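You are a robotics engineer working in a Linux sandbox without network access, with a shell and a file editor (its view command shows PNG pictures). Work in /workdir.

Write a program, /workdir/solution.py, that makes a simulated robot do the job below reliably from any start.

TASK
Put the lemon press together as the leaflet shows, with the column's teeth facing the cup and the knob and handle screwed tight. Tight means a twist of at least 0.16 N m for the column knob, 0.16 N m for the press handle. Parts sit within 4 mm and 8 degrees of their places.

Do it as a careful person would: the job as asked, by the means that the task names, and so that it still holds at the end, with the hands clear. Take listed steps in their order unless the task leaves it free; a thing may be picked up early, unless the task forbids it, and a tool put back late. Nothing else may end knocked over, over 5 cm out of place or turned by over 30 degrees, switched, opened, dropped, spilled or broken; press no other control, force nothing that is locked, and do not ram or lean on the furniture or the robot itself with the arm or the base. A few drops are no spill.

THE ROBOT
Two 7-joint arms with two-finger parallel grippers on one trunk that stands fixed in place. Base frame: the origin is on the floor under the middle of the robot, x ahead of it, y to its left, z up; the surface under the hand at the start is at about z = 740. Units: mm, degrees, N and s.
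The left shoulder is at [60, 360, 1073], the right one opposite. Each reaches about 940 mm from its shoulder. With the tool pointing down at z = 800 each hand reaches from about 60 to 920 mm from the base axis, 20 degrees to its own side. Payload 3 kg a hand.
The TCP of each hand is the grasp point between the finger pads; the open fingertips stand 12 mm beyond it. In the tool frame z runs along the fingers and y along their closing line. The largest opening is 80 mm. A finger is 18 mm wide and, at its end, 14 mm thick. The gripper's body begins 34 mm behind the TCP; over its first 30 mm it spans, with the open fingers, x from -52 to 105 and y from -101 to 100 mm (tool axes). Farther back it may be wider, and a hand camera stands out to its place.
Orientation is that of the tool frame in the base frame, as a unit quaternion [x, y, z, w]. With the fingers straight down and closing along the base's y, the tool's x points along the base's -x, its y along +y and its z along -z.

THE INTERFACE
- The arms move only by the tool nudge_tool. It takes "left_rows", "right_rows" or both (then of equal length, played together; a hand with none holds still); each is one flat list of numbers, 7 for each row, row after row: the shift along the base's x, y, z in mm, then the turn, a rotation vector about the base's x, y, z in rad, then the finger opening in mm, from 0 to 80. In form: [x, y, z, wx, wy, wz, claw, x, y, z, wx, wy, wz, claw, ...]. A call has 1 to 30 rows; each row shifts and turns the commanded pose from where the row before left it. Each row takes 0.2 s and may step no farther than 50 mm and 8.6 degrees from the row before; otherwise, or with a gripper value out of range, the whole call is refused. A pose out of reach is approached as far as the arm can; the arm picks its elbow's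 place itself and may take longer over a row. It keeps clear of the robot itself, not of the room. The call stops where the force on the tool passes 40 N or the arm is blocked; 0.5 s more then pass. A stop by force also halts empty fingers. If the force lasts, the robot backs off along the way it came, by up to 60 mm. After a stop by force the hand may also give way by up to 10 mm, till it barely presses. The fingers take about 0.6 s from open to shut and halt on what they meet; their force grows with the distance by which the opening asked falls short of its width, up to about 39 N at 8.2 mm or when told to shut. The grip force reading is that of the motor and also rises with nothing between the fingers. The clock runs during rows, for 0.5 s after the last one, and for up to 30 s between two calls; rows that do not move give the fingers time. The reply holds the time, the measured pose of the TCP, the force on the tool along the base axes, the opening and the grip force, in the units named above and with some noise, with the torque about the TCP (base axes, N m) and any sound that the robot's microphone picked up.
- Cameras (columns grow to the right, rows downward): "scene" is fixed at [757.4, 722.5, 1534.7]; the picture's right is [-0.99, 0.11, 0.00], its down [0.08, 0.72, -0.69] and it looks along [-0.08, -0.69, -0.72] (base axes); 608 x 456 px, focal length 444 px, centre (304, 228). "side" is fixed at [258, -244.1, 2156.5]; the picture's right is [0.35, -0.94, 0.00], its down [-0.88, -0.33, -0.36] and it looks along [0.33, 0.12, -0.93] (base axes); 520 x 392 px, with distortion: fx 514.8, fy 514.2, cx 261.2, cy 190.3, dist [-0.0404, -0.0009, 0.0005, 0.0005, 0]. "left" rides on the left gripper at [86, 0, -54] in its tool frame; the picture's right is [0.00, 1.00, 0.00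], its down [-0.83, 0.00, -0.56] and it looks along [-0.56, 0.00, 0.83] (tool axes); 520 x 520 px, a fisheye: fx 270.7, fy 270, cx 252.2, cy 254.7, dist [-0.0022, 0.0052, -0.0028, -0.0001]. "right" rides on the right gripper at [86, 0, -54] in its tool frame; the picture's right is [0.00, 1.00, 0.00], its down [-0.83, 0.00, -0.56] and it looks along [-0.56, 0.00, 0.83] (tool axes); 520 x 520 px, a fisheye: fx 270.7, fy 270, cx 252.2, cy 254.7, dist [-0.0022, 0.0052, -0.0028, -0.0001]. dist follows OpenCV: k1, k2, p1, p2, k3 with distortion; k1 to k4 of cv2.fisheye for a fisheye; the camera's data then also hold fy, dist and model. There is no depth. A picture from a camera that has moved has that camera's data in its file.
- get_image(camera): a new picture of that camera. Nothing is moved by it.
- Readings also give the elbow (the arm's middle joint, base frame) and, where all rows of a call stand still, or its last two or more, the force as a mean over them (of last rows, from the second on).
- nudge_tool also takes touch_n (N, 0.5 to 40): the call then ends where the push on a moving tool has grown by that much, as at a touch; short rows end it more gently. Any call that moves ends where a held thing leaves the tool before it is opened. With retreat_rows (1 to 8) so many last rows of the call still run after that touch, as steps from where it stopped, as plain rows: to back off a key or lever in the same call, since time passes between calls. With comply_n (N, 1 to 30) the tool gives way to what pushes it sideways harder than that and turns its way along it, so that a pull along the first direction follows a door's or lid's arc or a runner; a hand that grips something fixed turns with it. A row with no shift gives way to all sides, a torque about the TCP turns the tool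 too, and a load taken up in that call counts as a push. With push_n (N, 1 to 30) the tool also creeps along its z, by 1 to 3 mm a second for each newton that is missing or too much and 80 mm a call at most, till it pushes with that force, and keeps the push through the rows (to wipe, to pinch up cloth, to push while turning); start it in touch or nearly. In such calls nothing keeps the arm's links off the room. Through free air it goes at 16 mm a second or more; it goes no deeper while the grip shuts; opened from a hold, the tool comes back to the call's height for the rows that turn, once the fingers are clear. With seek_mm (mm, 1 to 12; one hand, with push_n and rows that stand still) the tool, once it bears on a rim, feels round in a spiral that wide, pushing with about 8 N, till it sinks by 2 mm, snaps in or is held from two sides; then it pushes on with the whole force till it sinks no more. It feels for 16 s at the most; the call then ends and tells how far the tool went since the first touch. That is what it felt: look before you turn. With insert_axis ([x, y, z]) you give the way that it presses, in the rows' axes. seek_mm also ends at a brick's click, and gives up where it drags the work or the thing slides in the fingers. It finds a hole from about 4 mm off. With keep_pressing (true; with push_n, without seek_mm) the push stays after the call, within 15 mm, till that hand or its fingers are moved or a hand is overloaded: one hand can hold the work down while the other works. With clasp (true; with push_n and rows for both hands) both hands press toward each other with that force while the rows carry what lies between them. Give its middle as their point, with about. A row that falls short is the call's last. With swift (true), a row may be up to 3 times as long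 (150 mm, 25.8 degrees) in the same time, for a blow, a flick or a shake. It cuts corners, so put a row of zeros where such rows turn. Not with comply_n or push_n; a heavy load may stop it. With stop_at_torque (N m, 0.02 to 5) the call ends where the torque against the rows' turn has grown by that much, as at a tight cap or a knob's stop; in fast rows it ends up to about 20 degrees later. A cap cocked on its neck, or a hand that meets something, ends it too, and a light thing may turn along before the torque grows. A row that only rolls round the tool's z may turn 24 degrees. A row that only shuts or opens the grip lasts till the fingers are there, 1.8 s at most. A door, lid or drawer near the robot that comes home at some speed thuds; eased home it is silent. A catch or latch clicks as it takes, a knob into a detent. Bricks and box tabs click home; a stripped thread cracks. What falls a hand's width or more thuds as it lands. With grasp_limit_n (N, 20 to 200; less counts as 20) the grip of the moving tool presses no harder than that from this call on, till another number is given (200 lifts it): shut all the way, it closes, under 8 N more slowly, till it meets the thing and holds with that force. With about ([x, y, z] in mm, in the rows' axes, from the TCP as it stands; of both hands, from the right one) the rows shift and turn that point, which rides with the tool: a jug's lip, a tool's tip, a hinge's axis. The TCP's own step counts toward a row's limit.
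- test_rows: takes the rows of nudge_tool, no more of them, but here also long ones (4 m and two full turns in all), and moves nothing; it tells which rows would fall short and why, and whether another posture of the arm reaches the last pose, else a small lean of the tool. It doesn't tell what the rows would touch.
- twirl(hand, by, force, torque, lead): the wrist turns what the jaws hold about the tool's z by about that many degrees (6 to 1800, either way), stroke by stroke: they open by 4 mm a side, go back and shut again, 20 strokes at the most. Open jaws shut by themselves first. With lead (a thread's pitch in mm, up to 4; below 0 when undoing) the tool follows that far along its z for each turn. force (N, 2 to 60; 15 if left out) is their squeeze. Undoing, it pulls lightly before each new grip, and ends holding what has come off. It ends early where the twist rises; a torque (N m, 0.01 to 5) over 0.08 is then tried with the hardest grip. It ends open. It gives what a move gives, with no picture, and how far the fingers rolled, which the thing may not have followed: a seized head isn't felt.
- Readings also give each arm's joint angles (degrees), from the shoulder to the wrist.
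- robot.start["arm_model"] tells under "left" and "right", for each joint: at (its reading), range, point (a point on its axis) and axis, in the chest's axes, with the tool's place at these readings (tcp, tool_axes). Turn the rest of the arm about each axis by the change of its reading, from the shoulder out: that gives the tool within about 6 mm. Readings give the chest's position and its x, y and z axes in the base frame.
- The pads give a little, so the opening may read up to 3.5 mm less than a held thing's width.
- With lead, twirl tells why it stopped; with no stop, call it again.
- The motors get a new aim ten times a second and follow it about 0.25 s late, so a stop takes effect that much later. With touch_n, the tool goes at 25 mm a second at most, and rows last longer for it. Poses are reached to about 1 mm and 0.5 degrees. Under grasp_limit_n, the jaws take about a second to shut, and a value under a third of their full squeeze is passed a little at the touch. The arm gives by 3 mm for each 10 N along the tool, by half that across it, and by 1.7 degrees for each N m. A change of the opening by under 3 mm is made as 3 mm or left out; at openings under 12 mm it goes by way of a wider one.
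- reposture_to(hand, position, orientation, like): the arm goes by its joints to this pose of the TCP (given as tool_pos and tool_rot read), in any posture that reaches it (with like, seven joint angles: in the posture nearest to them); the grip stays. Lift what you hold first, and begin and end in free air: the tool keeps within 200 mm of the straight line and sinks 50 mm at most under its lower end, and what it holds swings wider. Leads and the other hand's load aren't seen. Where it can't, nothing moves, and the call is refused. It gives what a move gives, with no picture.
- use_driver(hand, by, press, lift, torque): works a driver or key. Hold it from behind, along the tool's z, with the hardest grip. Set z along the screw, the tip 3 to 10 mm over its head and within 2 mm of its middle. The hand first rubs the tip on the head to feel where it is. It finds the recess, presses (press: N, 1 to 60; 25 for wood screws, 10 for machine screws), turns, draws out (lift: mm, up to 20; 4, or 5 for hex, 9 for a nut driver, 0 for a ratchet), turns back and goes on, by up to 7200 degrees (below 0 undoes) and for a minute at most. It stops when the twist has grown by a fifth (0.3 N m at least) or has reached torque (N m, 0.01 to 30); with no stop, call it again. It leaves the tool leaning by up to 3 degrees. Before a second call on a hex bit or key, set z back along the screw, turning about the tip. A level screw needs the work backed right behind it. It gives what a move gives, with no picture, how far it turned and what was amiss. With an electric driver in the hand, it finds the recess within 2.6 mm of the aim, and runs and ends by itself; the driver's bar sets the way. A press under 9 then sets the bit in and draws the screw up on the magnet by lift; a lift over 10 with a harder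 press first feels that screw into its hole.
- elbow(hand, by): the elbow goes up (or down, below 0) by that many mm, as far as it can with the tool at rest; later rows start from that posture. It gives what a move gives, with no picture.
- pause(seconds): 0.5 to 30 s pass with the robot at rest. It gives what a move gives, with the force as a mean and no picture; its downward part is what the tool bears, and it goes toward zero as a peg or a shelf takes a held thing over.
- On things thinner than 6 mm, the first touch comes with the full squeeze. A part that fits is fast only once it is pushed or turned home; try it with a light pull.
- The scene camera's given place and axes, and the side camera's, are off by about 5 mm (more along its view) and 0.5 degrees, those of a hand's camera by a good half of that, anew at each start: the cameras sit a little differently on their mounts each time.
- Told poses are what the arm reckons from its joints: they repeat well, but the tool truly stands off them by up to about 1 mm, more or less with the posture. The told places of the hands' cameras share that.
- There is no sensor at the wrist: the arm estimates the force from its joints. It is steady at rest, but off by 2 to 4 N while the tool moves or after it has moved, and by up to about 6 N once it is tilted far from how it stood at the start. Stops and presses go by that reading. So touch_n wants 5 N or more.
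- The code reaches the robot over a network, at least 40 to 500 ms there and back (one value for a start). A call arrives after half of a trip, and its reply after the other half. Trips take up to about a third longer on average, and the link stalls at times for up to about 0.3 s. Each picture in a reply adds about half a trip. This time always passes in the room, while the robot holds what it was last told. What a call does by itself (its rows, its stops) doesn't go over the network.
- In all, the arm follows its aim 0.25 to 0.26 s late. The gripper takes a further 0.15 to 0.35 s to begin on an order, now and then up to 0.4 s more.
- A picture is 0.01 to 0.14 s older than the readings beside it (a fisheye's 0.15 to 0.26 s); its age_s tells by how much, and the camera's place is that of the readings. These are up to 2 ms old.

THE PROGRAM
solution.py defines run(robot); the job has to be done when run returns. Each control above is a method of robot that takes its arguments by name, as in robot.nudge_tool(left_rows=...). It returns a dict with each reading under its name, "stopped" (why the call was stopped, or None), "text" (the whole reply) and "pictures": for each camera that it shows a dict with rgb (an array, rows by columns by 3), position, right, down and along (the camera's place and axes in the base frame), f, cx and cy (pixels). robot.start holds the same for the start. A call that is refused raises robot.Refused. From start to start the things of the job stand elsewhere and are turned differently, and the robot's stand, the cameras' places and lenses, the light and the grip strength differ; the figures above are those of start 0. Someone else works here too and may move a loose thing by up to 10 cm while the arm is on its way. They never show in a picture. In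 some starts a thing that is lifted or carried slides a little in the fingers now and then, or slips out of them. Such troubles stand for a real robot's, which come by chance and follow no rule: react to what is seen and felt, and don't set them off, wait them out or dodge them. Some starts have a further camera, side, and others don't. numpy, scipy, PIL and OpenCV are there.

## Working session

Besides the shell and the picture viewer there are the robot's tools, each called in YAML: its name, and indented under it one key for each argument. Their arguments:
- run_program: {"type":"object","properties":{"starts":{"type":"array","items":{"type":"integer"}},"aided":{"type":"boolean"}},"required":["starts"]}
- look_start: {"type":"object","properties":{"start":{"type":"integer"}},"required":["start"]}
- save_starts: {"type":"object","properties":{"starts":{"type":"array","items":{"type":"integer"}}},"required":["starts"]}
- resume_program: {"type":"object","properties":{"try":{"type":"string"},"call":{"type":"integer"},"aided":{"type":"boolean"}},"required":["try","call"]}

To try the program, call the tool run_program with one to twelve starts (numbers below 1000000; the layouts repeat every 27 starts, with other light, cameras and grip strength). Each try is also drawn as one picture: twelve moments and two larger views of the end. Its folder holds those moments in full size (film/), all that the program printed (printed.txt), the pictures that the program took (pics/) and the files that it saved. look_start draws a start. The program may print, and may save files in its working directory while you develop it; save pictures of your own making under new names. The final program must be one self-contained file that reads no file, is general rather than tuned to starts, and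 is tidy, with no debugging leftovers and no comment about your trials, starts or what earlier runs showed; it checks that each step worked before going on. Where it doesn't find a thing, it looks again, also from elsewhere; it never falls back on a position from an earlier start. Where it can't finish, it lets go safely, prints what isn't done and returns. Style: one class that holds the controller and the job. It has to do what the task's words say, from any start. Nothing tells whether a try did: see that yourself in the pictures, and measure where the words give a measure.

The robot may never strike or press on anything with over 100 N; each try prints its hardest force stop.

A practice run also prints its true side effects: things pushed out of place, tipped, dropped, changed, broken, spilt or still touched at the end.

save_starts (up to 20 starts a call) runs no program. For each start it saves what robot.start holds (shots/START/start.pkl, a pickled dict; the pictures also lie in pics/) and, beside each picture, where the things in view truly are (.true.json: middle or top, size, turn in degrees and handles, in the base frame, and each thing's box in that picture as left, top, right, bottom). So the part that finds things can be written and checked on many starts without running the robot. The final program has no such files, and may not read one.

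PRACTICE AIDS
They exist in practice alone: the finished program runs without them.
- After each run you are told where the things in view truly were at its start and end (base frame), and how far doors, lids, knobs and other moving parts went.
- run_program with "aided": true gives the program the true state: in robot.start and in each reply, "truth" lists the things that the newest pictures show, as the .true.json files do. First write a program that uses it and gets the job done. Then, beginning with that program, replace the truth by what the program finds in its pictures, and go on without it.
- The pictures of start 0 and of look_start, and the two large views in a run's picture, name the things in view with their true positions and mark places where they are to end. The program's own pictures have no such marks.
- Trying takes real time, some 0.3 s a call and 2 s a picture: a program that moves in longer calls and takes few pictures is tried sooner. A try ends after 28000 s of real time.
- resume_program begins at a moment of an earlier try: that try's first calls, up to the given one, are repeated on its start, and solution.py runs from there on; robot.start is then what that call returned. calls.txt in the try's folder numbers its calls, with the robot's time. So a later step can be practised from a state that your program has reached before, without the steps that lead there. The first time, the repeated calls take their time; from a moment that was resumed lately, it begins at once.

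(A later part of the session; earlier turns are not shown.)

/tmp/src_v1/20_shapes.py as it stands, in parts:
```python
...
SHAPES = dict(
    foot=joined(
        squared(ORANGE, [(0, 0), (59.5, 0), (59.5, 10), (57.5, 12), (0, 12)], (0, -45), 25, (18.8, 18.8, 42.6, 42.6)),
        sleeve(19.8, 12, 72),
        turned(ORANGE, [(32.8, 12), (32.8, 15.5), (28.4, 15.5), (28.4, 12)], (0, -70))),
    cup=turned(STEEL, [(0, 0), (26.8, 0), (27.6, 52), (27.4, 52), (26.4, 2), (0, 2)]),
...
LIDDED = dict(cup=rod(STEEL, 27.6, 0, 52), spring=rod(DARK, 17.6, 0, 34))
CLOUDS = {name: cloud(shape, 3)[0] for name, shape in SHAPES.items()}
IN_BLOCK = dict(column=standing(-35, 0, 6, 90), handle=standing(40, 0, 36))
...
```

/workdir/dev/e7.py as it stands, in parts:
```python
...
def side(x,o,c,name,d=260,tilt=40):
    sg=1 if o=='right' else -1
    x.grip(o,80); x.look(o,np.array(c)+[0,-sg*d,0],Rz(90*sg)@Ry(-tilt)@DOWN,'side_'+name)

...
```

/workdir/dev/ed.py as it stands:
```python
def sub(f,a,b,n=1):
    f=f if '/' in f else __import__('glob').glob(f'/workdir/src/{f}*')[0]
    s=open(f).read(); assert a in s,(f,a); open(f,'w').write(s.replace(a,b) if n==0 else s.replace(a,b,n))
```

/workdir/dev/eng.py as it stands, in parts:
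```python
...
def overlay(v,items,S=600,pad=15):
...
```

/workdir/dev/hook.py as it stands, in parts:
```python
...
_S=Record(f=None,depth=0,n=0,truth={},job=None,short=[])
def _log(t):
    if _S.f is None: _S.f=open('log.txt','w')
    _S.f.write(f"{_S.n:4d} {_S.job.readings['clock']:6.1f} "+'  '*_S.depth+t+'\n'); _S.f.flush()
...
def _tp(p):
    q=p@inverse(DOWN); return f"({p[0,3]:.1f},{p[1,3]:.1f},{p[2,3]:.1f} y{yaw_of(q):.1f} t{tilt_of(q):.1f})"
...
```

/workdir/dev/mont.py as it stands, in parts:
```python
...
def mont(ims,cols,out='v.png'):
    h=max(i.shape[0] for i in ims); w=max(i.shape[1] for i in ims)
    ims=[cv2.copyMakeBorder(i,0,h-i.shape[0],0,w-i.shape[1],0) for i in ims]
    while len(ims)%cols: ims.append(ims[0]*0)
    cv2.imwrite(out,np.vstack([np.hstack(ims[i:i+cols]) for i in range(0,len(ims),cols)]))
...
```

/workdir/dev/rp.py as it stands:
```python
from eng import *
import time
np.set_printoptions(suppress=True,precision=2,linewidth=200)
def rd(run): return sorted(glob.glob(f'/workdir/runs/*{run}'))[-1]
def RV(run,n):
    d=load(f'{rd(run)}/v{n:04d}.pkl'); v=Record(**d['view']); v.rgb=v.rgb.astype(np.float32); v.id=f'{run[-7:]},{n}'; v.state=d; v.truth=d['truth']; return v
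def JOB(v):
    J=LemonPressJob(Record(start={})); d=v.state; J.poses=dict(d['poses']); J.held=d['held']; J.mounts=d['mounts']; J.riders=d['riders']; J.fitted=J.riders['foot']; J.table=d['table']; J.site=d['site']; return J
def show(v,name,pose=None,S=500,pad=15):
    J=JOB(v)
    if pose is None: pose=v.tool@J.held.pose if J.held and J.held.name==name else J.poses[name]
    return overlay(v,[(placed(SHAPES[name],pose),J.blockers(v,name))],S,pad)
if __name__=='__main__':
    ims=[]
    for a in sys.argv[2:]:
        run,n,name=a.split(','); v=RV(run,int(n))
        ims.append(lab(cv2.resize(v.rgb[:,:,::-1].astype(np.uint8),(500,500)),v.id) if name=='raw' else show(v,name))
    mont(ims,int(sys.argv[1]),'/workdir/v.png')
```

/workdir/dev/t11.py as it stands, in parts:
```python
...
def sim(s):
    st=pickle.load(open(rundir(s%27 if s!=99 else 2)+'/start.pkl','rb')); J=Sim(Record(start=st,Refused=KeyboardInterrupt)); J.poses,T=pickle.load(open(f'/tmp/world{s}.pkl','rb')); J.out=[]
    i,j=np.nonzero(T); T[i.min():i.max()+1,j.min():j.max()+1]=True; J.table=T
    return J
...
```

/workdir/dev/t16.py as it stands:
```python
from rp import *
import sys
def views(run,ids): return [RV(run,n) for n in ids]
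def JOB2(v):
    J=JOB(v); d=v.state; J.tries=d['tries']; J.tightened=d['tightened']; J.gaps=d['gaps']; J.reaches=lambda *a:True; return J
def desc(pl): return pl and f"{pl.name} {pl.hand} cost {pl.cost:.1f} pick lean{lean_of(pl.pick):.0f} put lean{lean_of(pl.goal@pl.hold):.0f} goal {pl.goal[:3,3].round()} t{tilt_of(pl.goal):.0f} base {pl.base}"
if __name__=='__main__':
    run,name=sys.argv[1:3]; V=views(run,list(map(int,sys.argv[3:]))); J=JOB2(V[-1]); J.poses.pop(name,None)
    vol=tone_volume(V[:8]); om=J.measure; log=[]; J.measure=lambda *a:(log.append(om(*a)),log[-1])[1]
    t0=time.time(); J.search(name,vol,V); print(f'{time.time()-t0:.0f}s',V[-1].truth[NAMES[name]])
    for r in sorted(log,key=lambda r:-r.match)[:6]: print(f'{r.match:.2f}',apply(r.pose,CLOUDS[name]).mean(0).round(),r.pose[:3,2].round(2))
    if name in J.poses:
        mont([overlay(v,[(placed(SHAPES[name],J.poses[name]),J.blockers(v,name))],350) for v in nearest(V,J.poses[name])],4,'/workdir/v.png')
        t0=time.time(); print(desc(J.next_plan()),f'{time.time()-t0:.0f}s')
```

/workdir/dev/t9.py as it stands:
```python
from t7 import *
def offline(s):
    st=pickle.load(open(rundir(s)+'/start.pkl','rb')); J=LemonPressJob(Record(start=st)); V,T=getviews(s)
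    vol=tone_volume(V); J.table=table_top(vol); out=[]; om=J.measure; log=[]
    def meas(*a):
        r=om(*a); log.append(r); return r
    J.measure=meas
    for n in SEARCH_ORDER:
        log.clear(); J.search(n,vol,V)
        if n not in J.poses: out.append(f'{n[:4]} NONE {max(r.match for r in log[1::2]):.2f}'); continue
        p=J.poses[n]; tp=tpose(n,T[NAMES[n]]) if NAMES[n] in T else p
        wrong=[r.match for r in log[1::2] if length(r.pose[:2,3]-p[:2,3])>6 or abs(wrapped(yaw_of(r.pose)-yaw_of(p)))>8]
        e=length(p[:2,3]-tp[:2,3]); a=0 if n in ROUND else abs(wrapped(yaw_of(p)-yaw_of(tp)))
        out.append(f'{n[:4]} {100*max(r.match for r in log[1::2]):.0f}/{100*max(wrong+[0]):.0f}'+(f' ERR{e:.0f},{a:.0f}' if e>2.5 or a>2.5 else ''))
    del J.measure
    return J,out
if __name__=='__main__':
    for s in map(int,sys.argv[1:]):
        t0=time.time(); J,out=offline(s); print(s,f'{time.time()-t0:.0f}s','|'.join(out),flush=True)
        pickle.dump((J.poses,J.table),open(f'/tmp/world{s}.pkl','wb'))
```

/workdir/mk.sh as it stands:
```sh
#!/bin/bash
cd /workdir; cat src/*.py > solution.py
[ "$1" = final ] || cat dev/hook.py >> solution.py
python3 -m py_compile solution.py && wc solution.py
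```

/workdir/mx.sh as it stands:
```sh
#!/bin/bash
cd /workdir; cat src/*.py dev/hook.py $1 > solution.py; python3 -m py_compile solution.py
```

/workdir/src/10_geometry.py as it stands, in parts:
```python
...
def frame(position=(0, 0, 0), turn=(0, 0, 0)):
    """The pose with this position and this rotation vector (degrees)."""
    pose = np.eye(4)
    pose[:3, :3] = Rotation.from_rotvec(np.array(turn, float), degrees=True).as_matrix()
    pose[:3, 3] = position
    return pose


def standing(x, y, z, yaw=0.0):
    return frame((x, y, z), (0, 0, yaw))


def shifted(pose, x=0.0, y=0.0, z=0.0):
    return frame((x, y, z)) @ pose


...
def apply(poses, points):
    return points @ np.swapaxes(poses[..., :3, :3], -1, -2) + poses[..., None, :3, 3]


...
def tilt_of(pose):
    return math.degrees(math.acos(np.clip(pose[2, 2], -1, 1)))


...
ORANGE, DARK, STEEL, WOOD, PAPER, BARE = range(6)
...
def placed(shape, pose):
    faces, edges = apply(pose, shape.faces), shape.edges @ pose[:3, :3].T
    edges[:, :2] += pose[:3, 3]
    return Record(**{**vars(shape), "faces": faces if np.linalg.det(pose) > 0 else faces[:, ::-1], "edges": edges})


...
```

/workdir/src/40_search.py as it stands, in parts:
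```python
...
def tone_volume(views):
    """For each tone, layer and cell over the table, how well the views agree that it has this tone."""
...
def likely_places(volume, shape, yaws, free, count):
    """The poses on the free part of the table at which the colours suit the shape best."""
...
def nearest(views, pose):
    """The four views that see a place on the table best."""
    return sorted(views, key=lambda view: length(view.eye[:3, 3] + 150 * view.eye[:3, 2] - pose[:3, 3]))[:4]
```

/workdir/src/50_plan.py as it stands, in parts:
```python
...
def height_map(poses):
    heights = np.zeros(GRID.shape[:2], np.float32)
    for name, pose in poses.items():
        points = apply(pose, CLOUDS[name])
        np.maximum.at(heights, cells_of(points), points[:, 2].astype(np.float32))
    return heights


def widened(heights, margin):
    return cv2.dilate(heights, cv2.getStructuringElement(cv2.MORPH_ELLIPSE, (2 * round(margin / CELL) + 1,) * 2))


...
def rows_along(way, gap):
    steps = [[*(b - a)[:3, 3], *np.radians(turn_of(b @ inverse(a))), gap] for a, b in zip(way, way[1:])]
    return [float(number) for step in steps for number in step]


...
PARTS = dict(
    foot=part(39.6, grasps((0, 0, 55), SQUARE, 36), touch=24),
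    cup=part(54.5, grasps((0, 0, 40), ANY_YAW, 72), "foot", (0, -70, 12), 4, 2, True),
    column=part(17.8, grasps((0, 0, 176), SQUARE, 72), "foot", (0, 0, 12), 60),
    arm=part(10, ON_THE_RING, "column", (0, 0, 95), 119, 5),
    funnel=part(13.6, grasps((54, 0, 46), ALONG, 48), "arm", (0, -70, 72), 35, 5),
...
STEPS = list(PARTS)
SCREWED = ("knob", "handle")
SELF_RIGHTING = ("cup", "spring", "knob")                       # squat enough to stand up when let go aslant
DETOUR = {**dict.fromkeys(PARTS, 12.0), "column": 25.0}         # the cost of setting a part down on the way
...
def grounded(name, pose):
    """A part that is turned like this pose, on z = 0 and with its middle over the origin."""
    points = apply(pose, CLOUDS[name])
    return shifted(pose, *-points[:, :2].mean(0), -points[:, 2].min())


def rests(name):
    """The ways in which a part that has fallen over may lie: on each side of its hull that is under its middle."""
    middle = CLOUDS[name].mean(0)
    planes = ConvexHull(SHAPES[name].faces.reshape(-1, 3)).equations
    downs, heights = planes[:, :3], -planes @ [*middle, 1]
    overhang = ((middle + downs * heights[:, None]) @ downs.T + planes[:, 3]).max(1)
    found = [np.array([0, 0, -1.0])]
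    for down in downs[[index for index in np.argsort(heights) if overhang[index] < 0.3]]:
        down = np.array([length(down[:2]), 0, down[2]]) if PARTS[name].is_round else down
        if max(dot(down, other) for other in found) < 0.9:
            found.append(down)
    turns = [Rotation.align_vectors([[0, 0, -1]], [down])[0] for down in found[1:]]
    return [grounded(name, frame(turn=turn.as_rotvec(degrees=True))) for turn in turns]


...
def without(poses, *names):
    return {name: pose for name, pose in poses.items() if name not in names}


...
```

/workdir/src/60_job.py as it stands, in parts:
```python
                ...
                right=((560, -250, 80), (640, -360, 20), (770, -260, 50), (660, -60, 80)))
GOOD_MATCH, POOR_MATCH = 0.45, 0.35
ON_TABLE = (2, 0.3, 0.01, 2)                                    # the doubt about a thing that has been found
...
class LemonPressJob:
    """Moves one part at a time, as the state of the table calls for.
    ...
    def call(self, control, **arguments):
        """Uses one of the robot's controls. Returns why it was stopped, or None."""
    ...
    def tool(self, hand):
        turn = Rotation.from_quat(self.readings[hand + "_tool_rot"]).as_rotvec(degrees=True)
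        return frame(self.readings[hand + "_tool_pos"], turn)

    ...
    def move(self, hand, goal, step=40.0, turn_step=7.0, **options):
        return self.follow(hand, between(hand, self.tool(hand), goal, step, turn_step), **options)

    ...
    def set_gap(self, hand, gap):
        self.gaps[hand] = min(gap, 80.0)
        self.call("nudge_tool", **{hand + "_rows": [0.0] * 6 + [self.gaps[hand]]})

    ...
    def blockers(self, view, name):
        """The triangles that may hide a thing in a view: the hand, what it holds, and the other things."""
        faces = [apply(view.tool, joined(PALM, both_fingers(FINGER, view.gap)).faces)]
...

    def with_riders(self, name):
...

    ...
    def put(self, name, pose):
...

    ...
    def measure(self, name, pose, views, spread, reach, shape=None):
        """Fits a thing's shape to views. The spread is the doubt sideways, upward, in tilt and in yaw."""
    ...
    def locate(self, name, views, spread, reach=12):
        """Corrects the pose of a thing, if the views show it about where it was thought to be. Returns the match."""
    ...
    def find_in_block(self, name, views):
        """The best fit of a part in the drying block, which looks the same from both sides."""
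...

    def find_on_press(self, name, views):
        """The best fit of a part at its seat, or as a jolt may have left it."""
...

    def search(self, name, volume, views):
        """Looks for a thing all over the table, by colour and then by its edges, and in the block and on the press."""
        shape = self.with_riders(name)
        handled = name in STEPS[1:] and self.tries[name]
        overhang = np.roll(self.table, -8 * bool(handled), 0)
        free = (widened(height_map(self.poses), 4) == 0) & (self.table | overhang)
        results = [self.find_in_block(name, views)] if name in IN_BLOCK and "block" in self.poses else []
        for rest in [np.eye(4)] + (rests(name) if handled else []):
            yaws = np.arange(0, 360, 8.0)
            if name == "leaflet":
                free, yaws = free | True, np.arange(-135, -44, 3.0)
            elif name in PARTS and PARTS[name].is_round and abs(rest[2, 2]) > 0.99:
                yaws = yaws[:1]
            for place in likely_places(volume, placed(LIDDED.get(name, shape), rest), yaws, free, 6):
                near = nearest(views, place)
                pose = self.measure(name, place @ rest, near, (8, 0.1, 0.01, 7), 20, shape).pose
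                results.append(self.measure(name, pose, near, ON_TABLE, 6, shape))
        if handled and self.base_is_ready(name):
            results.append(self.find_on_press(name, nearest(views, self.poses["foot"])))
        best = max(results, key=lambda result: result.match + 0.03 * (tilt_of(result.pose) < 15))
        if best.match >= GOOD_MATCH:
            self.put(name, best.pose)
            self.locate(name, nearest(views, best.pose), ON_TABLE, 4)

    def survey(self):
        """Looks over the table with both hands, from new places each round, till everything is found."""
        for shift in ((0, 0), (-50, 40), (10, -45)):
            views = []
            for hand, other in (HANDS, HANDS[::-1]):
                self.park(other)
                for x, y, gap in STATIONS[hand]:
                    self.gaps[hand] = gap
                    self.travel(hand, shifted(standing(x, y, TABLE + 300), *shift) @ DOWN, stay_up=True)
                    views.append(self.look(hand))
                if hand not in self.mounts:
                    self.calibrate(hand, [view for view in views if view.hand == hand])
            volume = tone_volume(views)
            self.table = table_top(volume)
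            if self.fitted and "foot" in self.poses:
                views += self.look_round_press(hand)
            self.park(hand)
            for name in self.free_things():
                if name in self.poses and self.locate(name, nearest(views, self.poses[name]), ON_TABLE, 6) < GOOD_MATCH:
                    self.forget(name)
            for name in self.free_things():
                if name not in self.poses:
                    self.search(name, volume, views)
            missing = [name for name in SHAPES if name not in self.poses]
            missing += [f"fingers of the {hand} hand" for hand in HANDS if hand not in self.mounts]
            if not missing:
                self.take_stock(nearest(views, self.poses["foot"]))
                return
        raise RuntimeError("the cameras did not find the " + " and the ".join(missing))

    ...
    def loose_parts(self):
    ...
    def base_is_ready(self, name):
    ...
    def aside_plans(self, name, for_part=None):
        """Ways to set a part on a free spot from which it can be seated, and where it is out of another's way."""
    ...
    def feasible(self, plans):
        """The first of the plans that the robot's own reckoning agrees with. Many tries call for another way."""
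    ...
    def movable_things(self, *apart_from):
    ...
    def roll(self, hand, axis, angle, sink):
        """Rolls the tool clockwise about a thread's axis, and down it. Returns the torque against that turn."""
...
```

```bash
cd /workdir; export OMP_NUM_THREADS=1; python3 - <<'E'
import sys,re; sys.path.insert(0,'dev')
from ed import sub
s=open('src/60_job.py').read()
a=s.index('    def search(self, name, volume, views):'); b=s.index('    def survey(self):')
s=s[:a]+'''    def find_by_colour(self, name, rest, among, volume, views, propped=False):
        """The best fit of a thing that rests in this way, at the likely places on the table that these things leave."""
        shape, yaws = self.with_riders(name), np.arange(0, 360, 8.0)
        overhang = np.roll(self.table, -8 * bool(self.tries[name]), 0)
        free = (widened(height_map(among), 4) == 0) & (self.table | overhang)
        if name == "leaflet":
            free, yaws = free | True, np.arange(-135, -44, 3.0)
        elif name in PARTS and PARTS[name].is_round and abs(rest[2, 2]) > 0.99:
            yaws = yaws[:1]
        rough, fine = ((8, 3, 7, 7), (2, 1.5, 3, 2)) if propped else ((8, 0.1, 0.01, 7), ON_TABLE)
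        results = []
        for place in likely_places(volume, placed(LIDDED.get(name, shape), rest), yaws, free, 3 if propped else 6):
            near = nearest(views, place)
            pose = self.measure(name, place @ rest, near, rough, 20, shape).pose
            results.append(self.measure(name, pose, near, fine, 6, shape))
        return max(results, key=lambda result: result.match)

    def search(self, name, volume, views):
        """Looks for a thing on the table and in the block; if it may have fallen, also on the press and on others."""
        fallen = name in STEPS[1:] and self.tries[name]
        results = [self.find_by_colour(name, rest, self.poses, volume, views)
                   for rest in (rests(name) if fallen else [np.eye(4)])]
        if name in IN_BLOCK and "block" in self.poses:
            results.append(self.find_in_block(name, views))
        if fallen and self.base_is_ready(name):
            results.append(self.find_on_press(name, nearest(views, self.poses["foot"])))
        if fallen and max(result.match for result in results) < SURE_MATCH:
            alike = {other: pose for other, pose in self.poses.items() if (other in PLASTIC) == (name in PLASTIC)}
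            results += [self.find_by_colour(name, rest, alike, volume, views, True) for rest in propped_rests(name)]
        best = max(results, key=lambda result: result.match + 0.03 * (tilt_of(result.pose) < 15))
        if best.match >= GOOD_MATCH:
            self.put(name, best.pose)
            self.locate(name, nearest(views, best.pose), ON_TABLE, 4)

'''+s[b:]
open('src/60_job.py','w').write(s)
sub('60','GOOD_MATCH, POOR_MATCH = 0.45, 0.35','SURE_MATCH, GOOD_MATCH, POOR_MATCH = 0.62, 0.45, 0.35')
sub('50','''SCREWED = ("knob", "handle")''','''SCREWED = ("knob", "handle")
PLASTIC = ("foot", "arm", "head")''')
sub('50','''    """The ways in which a part that has fallen over may lie: on each side of its hull that is under its middle."""''','''    """The ways in which a part may rest: upright, or on any side of its hull that is under its middle."""''')
sub('50','''    return [grounded(name, frame(turn=turn.as_rotvec(degrees=True))) for turn in turns]
''','''    return [np.eye(4)] + [grounded(name, frame(turn=turn.as_rotvec(degrees=True))) for turn in turns]


def propped_rests(name):
    """The ways in which it may rest on something low: wholly, or with one side."""
    tilts = [frame(turn=(0, tilt, 0)) for tilt in (-20, 20)]
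    tilts += [] if PARTS[name].is_round else [frame(turn=(tilt, 0, 0)) for tilt in (-20, 20)]
    return [pose for rest in rests(name) for pose in (shifted(rest, z=12), *(grounded(name, tilt @ rest) for tilt in tilts))]
''')
E
./mk.sh; cd dev; cat eng.py | head -30; python3 t16.py 038_start36 cup 38 40 42 44 48 50 52 54
```

```text
 1544  9600 81669 solution.py
import sys,re,glob,pickle,os
sys.path.insert(0,'/workdir/dev'); sys.path.insert(0,'/workdir')
from mont import *
for f in ('10_geometry','20_shapes','25_consts','30_vision','40_search','50_plan','60_job'): exec(compile(open(f'/workdir/src/{f}.py').read(),f,'exec'))
def parse(path='/workdir/dev/shapes_src.txt'):
    out={}
    for m in re.finditer(r'^(\w+) = (.*?)(?=^\w+ = |\Z)',open(path).read(),re.S|re.M):
        names={}; vals=[]; labs=[]
        def sub(k):
            t=k.group(1)
            if t in names: return f'P[{names[t]}]'
            n,_,v=t.rpartition('='); vals.append(float(v)); labs.append(n)
            if n: names[n]=len(vals)-1
            return f'P[{len(vals)-1}]'
        out[m.group(1)]=Record(code=re.sub(r'\{([^}]*)\}',sub,m.group(2)).strip(),vals=np.array(vals),labs=labs,text=m.group(2))
    return out
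def build(s,P=None): return eval(s.code,globals(),{'P':s.vals if P is None else P})
def retext(s):
    it=iter(s.vals); seen=set()
    def sub(k):
        t=k.group(1)
        if t in seen: return k.group(0)
        n,_,v=t.rpartition('='); seen.add(n); return '{'+(n+'=' if n else '')+f'{next(it):.2f}'+'}'
    return re.sub(r'\{([^}]*)\}',sub,s.text)
MOUNT=frame((86.5,0,-54.6)); MOUNT[:3,:3]=np.array([[0,1,0],[-.827,0,-.5622],[-.5622,0,.827]]).T
def mkview(p):
    told=np.eye(4); told[:3,:3]=np.array([p['right'],p['down'],p['along']]).T; told[:3,3]=p['position']
    tool=np.eye(4); tool[:3,3],tool[:3,:3]=p['tool']
    return Record(rgb=p['rgb'].astype(np.float32),eye=tool@MOUNT,told=told,tool=tool,gap=p['gap'],hand=p['cam'],focal=np.array([p['f'],p['fy']]),centre=np.array([p['cx'],p['cy']]),dist=list(p['dist']),truth={t['name']:t for t in p.get('truth') or []})
def LV(run,n): v=mkview(load(glob.glob(f'/workdir/runs/{run}*/{n:03d}_*.pkl')[0])); v.id=f'{run},{n}'; return v
9s {'name': 'juice cup', 'centre': [668.0, 209.0, 774.0], 'size': [56.0, 55.0, 52.0], 'yaw': 18.0, 'tilt': 22, 'foot_top_z': [736.0, 813.0]}
0.35 [890.  59. 778.] [-0.03 -0.01  1.  ]
0.32 [946. 523. 767.] [0.03 1.   0.01]
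0.32 [946. 537. 778.] [-0.01  0.11  0.99]
0.32 [ 658. -574.  768.] [-0.  0. -1.]
0.32 [ 659. -574.  768.] [-0.01  0.   -1.  ]
0.32 [946. 523. 767.] [0.03 1.   0.01]
```

```bash
cd /workdir/dev; export OMP_NUM_THREADS=1; cat mont.py; grep -n "def overlay" -A16 eng.py; cat > t24.py <<'E'
from t16 import *
V=views('038_start36',[38,40,42,44,48,50,52,54]); J=JOB2(V[-1]); J.poses.pop('cup',None)
vol=tone_volume(V)
alike={o:p for o,p in J.poses.items() if o not in PLASTIC}
for rest in propped_rests('cup')[:3]:
    r=J.find_by_colour('cup',rest,alike,vol,V,True); print(r.match,apply(r.pose,CLOUDS['cup']).mean(0).round(),tilt_of(r.pose))
    free=(widened(height_map(alike),4)==0)&J.table
    print([p[:2,3] for p in likely_places(vol,placed(LIDDED['cup'],rest),np.arange(0,360,8.),free,6)])
best=[]
for yaw in range(0,360,30):
    p=standing(668,209,774,yaw)@frame(turn=(0,22,0))@frame((0,0,-26))
    r=J.measure('cup',p,nearest(V,p),(4,3,7,7),12); best.append(r)
r=max(best,key=lambda r:r.match); print(r.match,r.seen,r.pose)
mont([overlay(v,[(placed(SHAPES['cup'],r.pose),J.blockers(v,'cup'))],350,30) for v in nearest(V,r.pose)],4,'/workdir/v.png')
E
python3 t24.py
```

```text
import pickle,cv2,numpy as np,glob,sys,os
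def load(f): return pickle.load(open(f,'rb'))
def mont(ims,cols,out='v.png'):
    h=max(i.shape[0] for i in ims); w=max(i.shape[1] for i in ims)
    ims=[cv2.copyMakeBorder(i,0,h-i.shape[0],0,w-i.shape[1],0) for i in ims]
    while len(ims)%cols: ims.append(ims[0]*0)
    cv2.imwrite(out,np.vstack([np.hstack(ims[i:i+cols]) for i in range(0,len(ims),cols)]))
def lab(im,t):
    im=np.ascontiguousarray(im); cv2.putText(im,t,(4,16),0,0.5,(0,255,255),1,cv2.LINE_AA); return im
if __name__=='__main__':
    cols=int(sys.argv[1]); fs=sys.argv[2:]
    mont([lab(load(f)['rgb'][:,:,::-1],os.path.basename(f)) for f in fs],cols)
38:def overlay(v,items,S=600,pad=15):
39-    pts=[]
40-    for shape,bl in items:
41-        e=visible_edges(shape,v,bl)
42-        if len(e.points): o,c=nearest_edge(edge_strength(v,e,4)); pts.append(np.c_[e.pixels,o,c])
43-    pts=np.concatenate(pts) if pts else np.array([[0,0,9,0],[520,520,9,0.]])
44-    lo,hi=pts[:,:2].min(0)-pad,pts[:,:2].max(0)+pad; k=S/max(hi-lo); c=(lo+hi)/2
45-    M=np.array([[k,0,S/2-k*c[0]],[0,k,S/2-k*c[1]]])
46-    im=cv2.warpAffine(np.ascontiguousarray(v.rgb[:,:,::-1]).astype(np.uint8),M,(S,S),flags=cv2.INTER_CUBIC)
47-    for x,y,o,cl in pts:
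48-        col=(255,255,0) if cl<.15 else (0,255,0) if abs(o)<.8 else (255,0,255)
49-        cv2.circle(im,tuple(np.rint((M@[x,y,1])*16).astype(int)),20,col,-1,cv2.LINE_AA,4)
50-    return lab(im,getattr(v,'id',''))
0.3193696371593065 [946. 537. 778.] 6.622931086308261
[array([908., 524.]), array([904., 528.]), array([908., 524.]), array([904., 524.]), array([932., 524.]), array([908., 528.])]
0.2896401361688366 [921. 523. 770.] 19.066394391575162
[array([916., 528.]), array([908., 528.]), array([924., 524.]), array([920., 520.]), array([940., 528.]), array([892., 524.])]
0.286869333635427 [902. 522. 771.] 29.99903838971646
[array([928., 524.]), array([912., 520.]), array([904., 524.]), array([896., 524.]), array([916., 520.]), array([920., 524.])]
0.7921236952694206 0.7554858934169278 [[ -0.82   0.56  -0.1  671.41]
 [ -0.49  -0.8   -0.35 217.71]
 [ -0.28  -0.24   0.93 751.96]
 [  0.     0.     0.     1.  ]]
```

View /workdir/v.png

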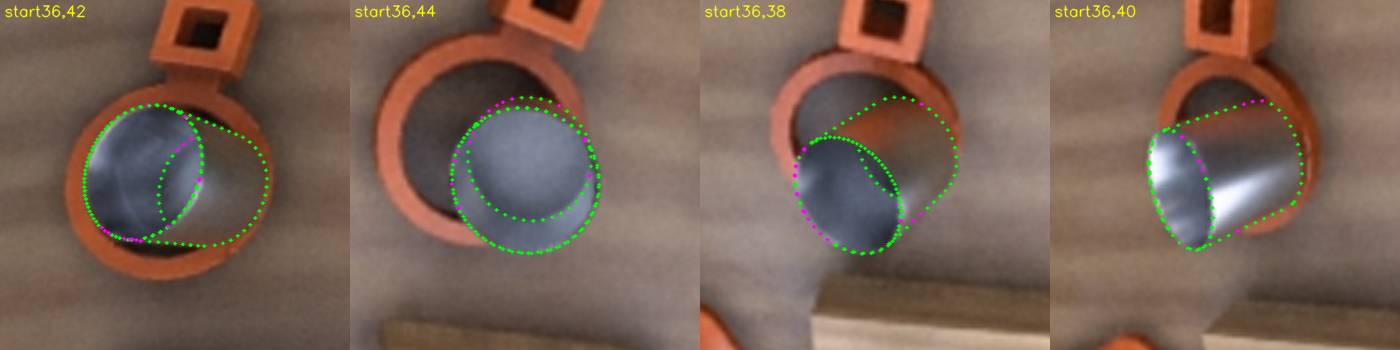

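```bash
cd /workdir/dev; export OMP_NUM_THREADS=1; cat > t24.py <<'E'
from t16 import *
V=views('038_start36',[38,40,42,44,48,50,52,54]); J=JOB2(V[-1]); J.poses.pop('cup',None)
vol=tone_volume(V)
ims=[]
for tone,l in ((STEEL,6),(STEEL,3),(BARE,0),(DARK,3)):
    im=cv2.cvtColor((vol[tone,l]*255).clip(0,255).astype(np.uint8),cv2.COLOR_GRAY2BGR); im[...,2][~J.table]//=2; im[...,0][~J.table]|=64
    ims.append(lab(cv2.resize(im[::-1,::-1],None,fx=2,fy=2),f'{tone} {l}'))
mont(ims,2,'/workdir/v.png')
E
python3 t24.py
```

```text
(no output)
```

View /workdir/v.png

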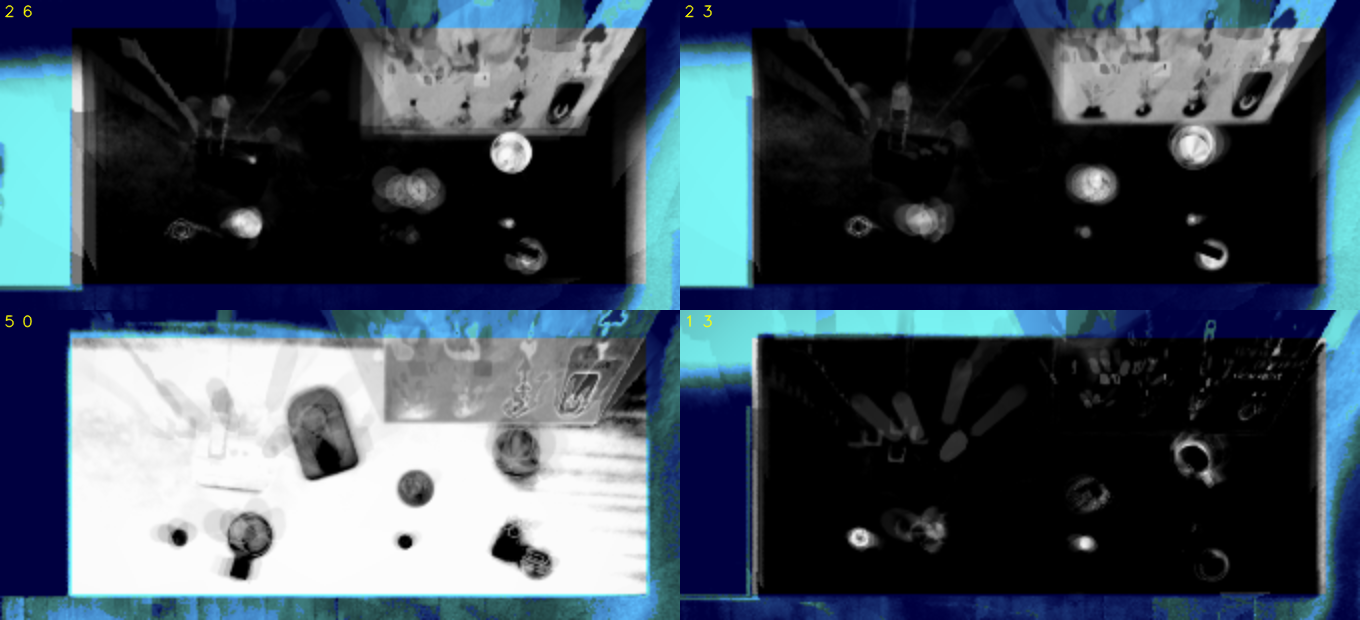

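```bash
cd /workdir; export OMP_NUM_THREADS=1; python3 - <<'E'
import sys,re; sys.path.insert(0,'dev')
from ed import sub
sub('60','''    def find_by_colour(self, name, rest, among, volume, views, propped=False):
        """The best fit of a thing that rests in this way, at the likely places on the table that these things leave."""
        shape, yaws = self.with_riders(name), np.arange(0, 360, 8.0)
        overhang = np.roll(self.table, -8 * bool(self.tries[name]), 0)
        free = (widened(height_map(among), 4) == 0) & (self.table | overhang)
''','''    def find_by_colour(self, name, rest, free, volume, views, propped=False):
        """The best fit of a thing that rests in this way, at the likeliest of the free places."""
        shape, yaws = self.with_riders(name), np.arange(0, 360, 8.0)
''')
sub('60','''yaws, free, 3 if propped else 6):''','''yaws, free, 6):''')
sub('60','''        results = [self.find_by_colour(name, rest, self.poses, volume, views)
                   for rest in (rests(name) if fallen else [np.eye(4)])]
''','''        free = (self.table | np.roll(self.table, -8 * bool(fallen), 0)) & ~covered(self.poses, 4)
        results = [self.find_by_colour(name, rest, free, volume, views)
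                   for rest in (rests(name) if fallen else [np.eye(4)])]
''')
sub('60','''            alike = {other: pose for other, pose in self.poses.items() if (other in PLASTIC) == (name in PLASTIC)}
            results += [self.find_by_colour(name, rest, alike, volume, views, True) for rest in propped_rests(name)]
''','''            unlike = [other for other in SHAPES if (other in PLASTIC) != (name in PLASTIC)]
            free = covered(without(self.poses, "leaflet"), 70) & ~covered(without(self.poses, *unlike), 4)
            results += [self.find_by_colour(name, rest, free, volume, views, True) for rest in propped_rests(name)]
''')
sub('50','''def crowding(groups, heights):''','''def covered(poses, margin):
    """The cells that these things cover, or come within a margin of."""
    return widened(height_map(poses), margin) > 0


def crowding(groups, heights):''')
E
./mk.sh; cd dev; python3 t16.py 038_start36 cup 38 40 42 44 48 50 52 54
```

```text
 1549  9614 81807 solution.py
18s {'name': 'juice cup', 'centre': [668.0, 209.0, 774.0], 'size': [56.0, 55.0, 52.0], 'yaw': 18.0, 'tilt': 22, 'foot_top_z': [736.0, 813.0]}
0.79 [669. 209. 774.] [-0.1  -0.36  0.93]
0.79 [669. 209. 774.] [-0.1  -0.36  0.93]
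0.79 [669. 209. 774.] [-0.1  -0.36  0.93]
0.79 [669. 209. 773.] [-0.1  -0.36  0.93]
0.79 [669. 209. 774.] [-0.1  -0.36  0.93]
0.79 [669. 209. 773.] [-0.1  -0.36  0.93]
foot left cost 4.2 pick lean12 put lean12 goal [700.  66. 740.] t0 base None 1s
```

```bash
cd /workdir; export OMP_NUM_THREADS=1; python3 - <<'E'
import sys,re; sys.path.insert(0,'dev')
from ed import sub
sub('60','''        name = self.loose_parts()[0]
        over_it =''','''        name = self.loose_parts()[0]
        for other in self.loose_parts():
            under = self.movable_things(other) + [*self.fitted, "foot"] * (other != name)
            plan = lies_on(other, under, self.poses) and self.feasible(self.aside_plans(other))
            if plan:
                return plan
        over_it =''')
sub('50','''def crowding(groups, heights):''','''def lies_on(name, others, poses):
    own, under = (height_map({thing: poses[thing] for thing in things}) for things in ([name], others))
    return np.sum((own > under) & (under > 0)) > 3


def crowding(groups, heights):''')
E
cat > dev/x3.py <<'E'

# ===== recovery drill: open the fingers on purpose during a carry
_DROP={}
def PREP(J):
    r=np.random.default_rng(int(abs(sum(J.robot.start['left_tool_pos'])*10+J.robot.start['pictures']['left']['rgb'].sum())))
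    for n in r.choice(STEPS[1:],_NDROP,replace=False): _DROP[str(n)]=r.uniform(1,19)
    print('drill',{k:round(v) for k,v in _DROP.items()})
_NDROP=3
_follow=LemonPressJob.follow
def _f(self,hand,way,**o):
    h=self.held
    if h and h.name in _DROP and not o and self.gaps[hand]==0 and _tb.extract_stack()[-3].name not in('roll',):
        k=int(_DROP[h.name]/0.2)
        if k>=len(way)+3: _DROP[h.name]-=0.2*(len(way)+3)
        else:
            del _DROP[h.name]; way=list(way[:min(k+4,27)]); g=min(80,self.readings[hand+'_finger_gap']+12)
            rows=np.array(rows_along(way+[way[-1]]*4,0.0)).reshape(-1,7); rows[max(len(way)-3,0):,6]=g
            self.call('nudge_tool',**{hand+'_rows':rows.ravel().tolist()})
            t=_tp(self.tool(hand)); _log(f'DRILL {h.name} {t}'); _S.short.append(f'DRILL {h.name}@{_S.n}')
            self.set_gap(hand,0)
            return self.move(hand,way[-1])
    return _follow(self,hand,way,**o)
LemonPressJob.follow=_f
E
./mx.sh dev/x3.py; cd dev; cat t11.py | head -40
```

```text
from t9 import *
def d(pl): return f"{pl.hand[0]}{lean_of(pl.hold):.0f}:{pl.cost:.0f}"
class Sim(LemonPressJob):
    def reaches(s,h,p): return True
    def survey(s): pass
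    def carry_out(s,plan):
        s.out.append((plan.name[:3]+' ' if plan.base else f'[{plan.name}>{plan.goal[0,3]:.0f},{plan.goal[1,3]:.0f},{yaw_of(plan.goal):.0f} t{tilt_of(plan.goal):.0f}]')+d(plan))
        for r in s.riders.values(): r.pop(plan.name,None)
        s.put(plan.name,shifted(plan.goal,z=-PARTS[plan.name].let_go) if plan.base else plan.goal)
        if plan.base: s.tightened.add(plan.name); s.take_stock([])
    def park(s,h): pass
def sim(s):
    st=pickle.load(open(rundir(s%27 if s!=99 else 2)+'/start.pkl','rb')); J=Sim(Record(start=st,Refused=KeyboardInterrupt)); J.poses,T=pickle.load(open(f'/tmp/world{s}.pkl','rb')); J.out=[]
    i,j=np.nonzero(T); T[i.min():i.max()+1,j.min():j.max()+1]=True; J.table=T
    return J
if __name__=='__main__':
  for s in map(int,sys.argv[1:]):
    J=sim(s); t0=time.time(); J.run(); print(s,f'{time.time()-t0:.0f}s','|'.join(J.out),flush=True)
```

```bash
cd /workdir/dev; export OMP_NUM_THREADS=1; cat > t25.py <<'E'
from t11 import *
for s in range(27):
    J=sim(s); print(s,[n for n in J.loose_parts() if lies_on(n,J.movable_things(n),J.poses)],end=' ')
E
python3 t25.py
```

```text
0 [] 1 [] 2 [] 3 [] 4 [] 5 [] 6 [] 7 [] 8 [] 9 [] 10 [] 11 [] 12 [] 13 [] 14 [] 15 [] 16 [] 17 [] 18 [] 19 [] 20 [] 21 [] 22 [] 23 [] 24 [] 25 [] 26 [] 
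```

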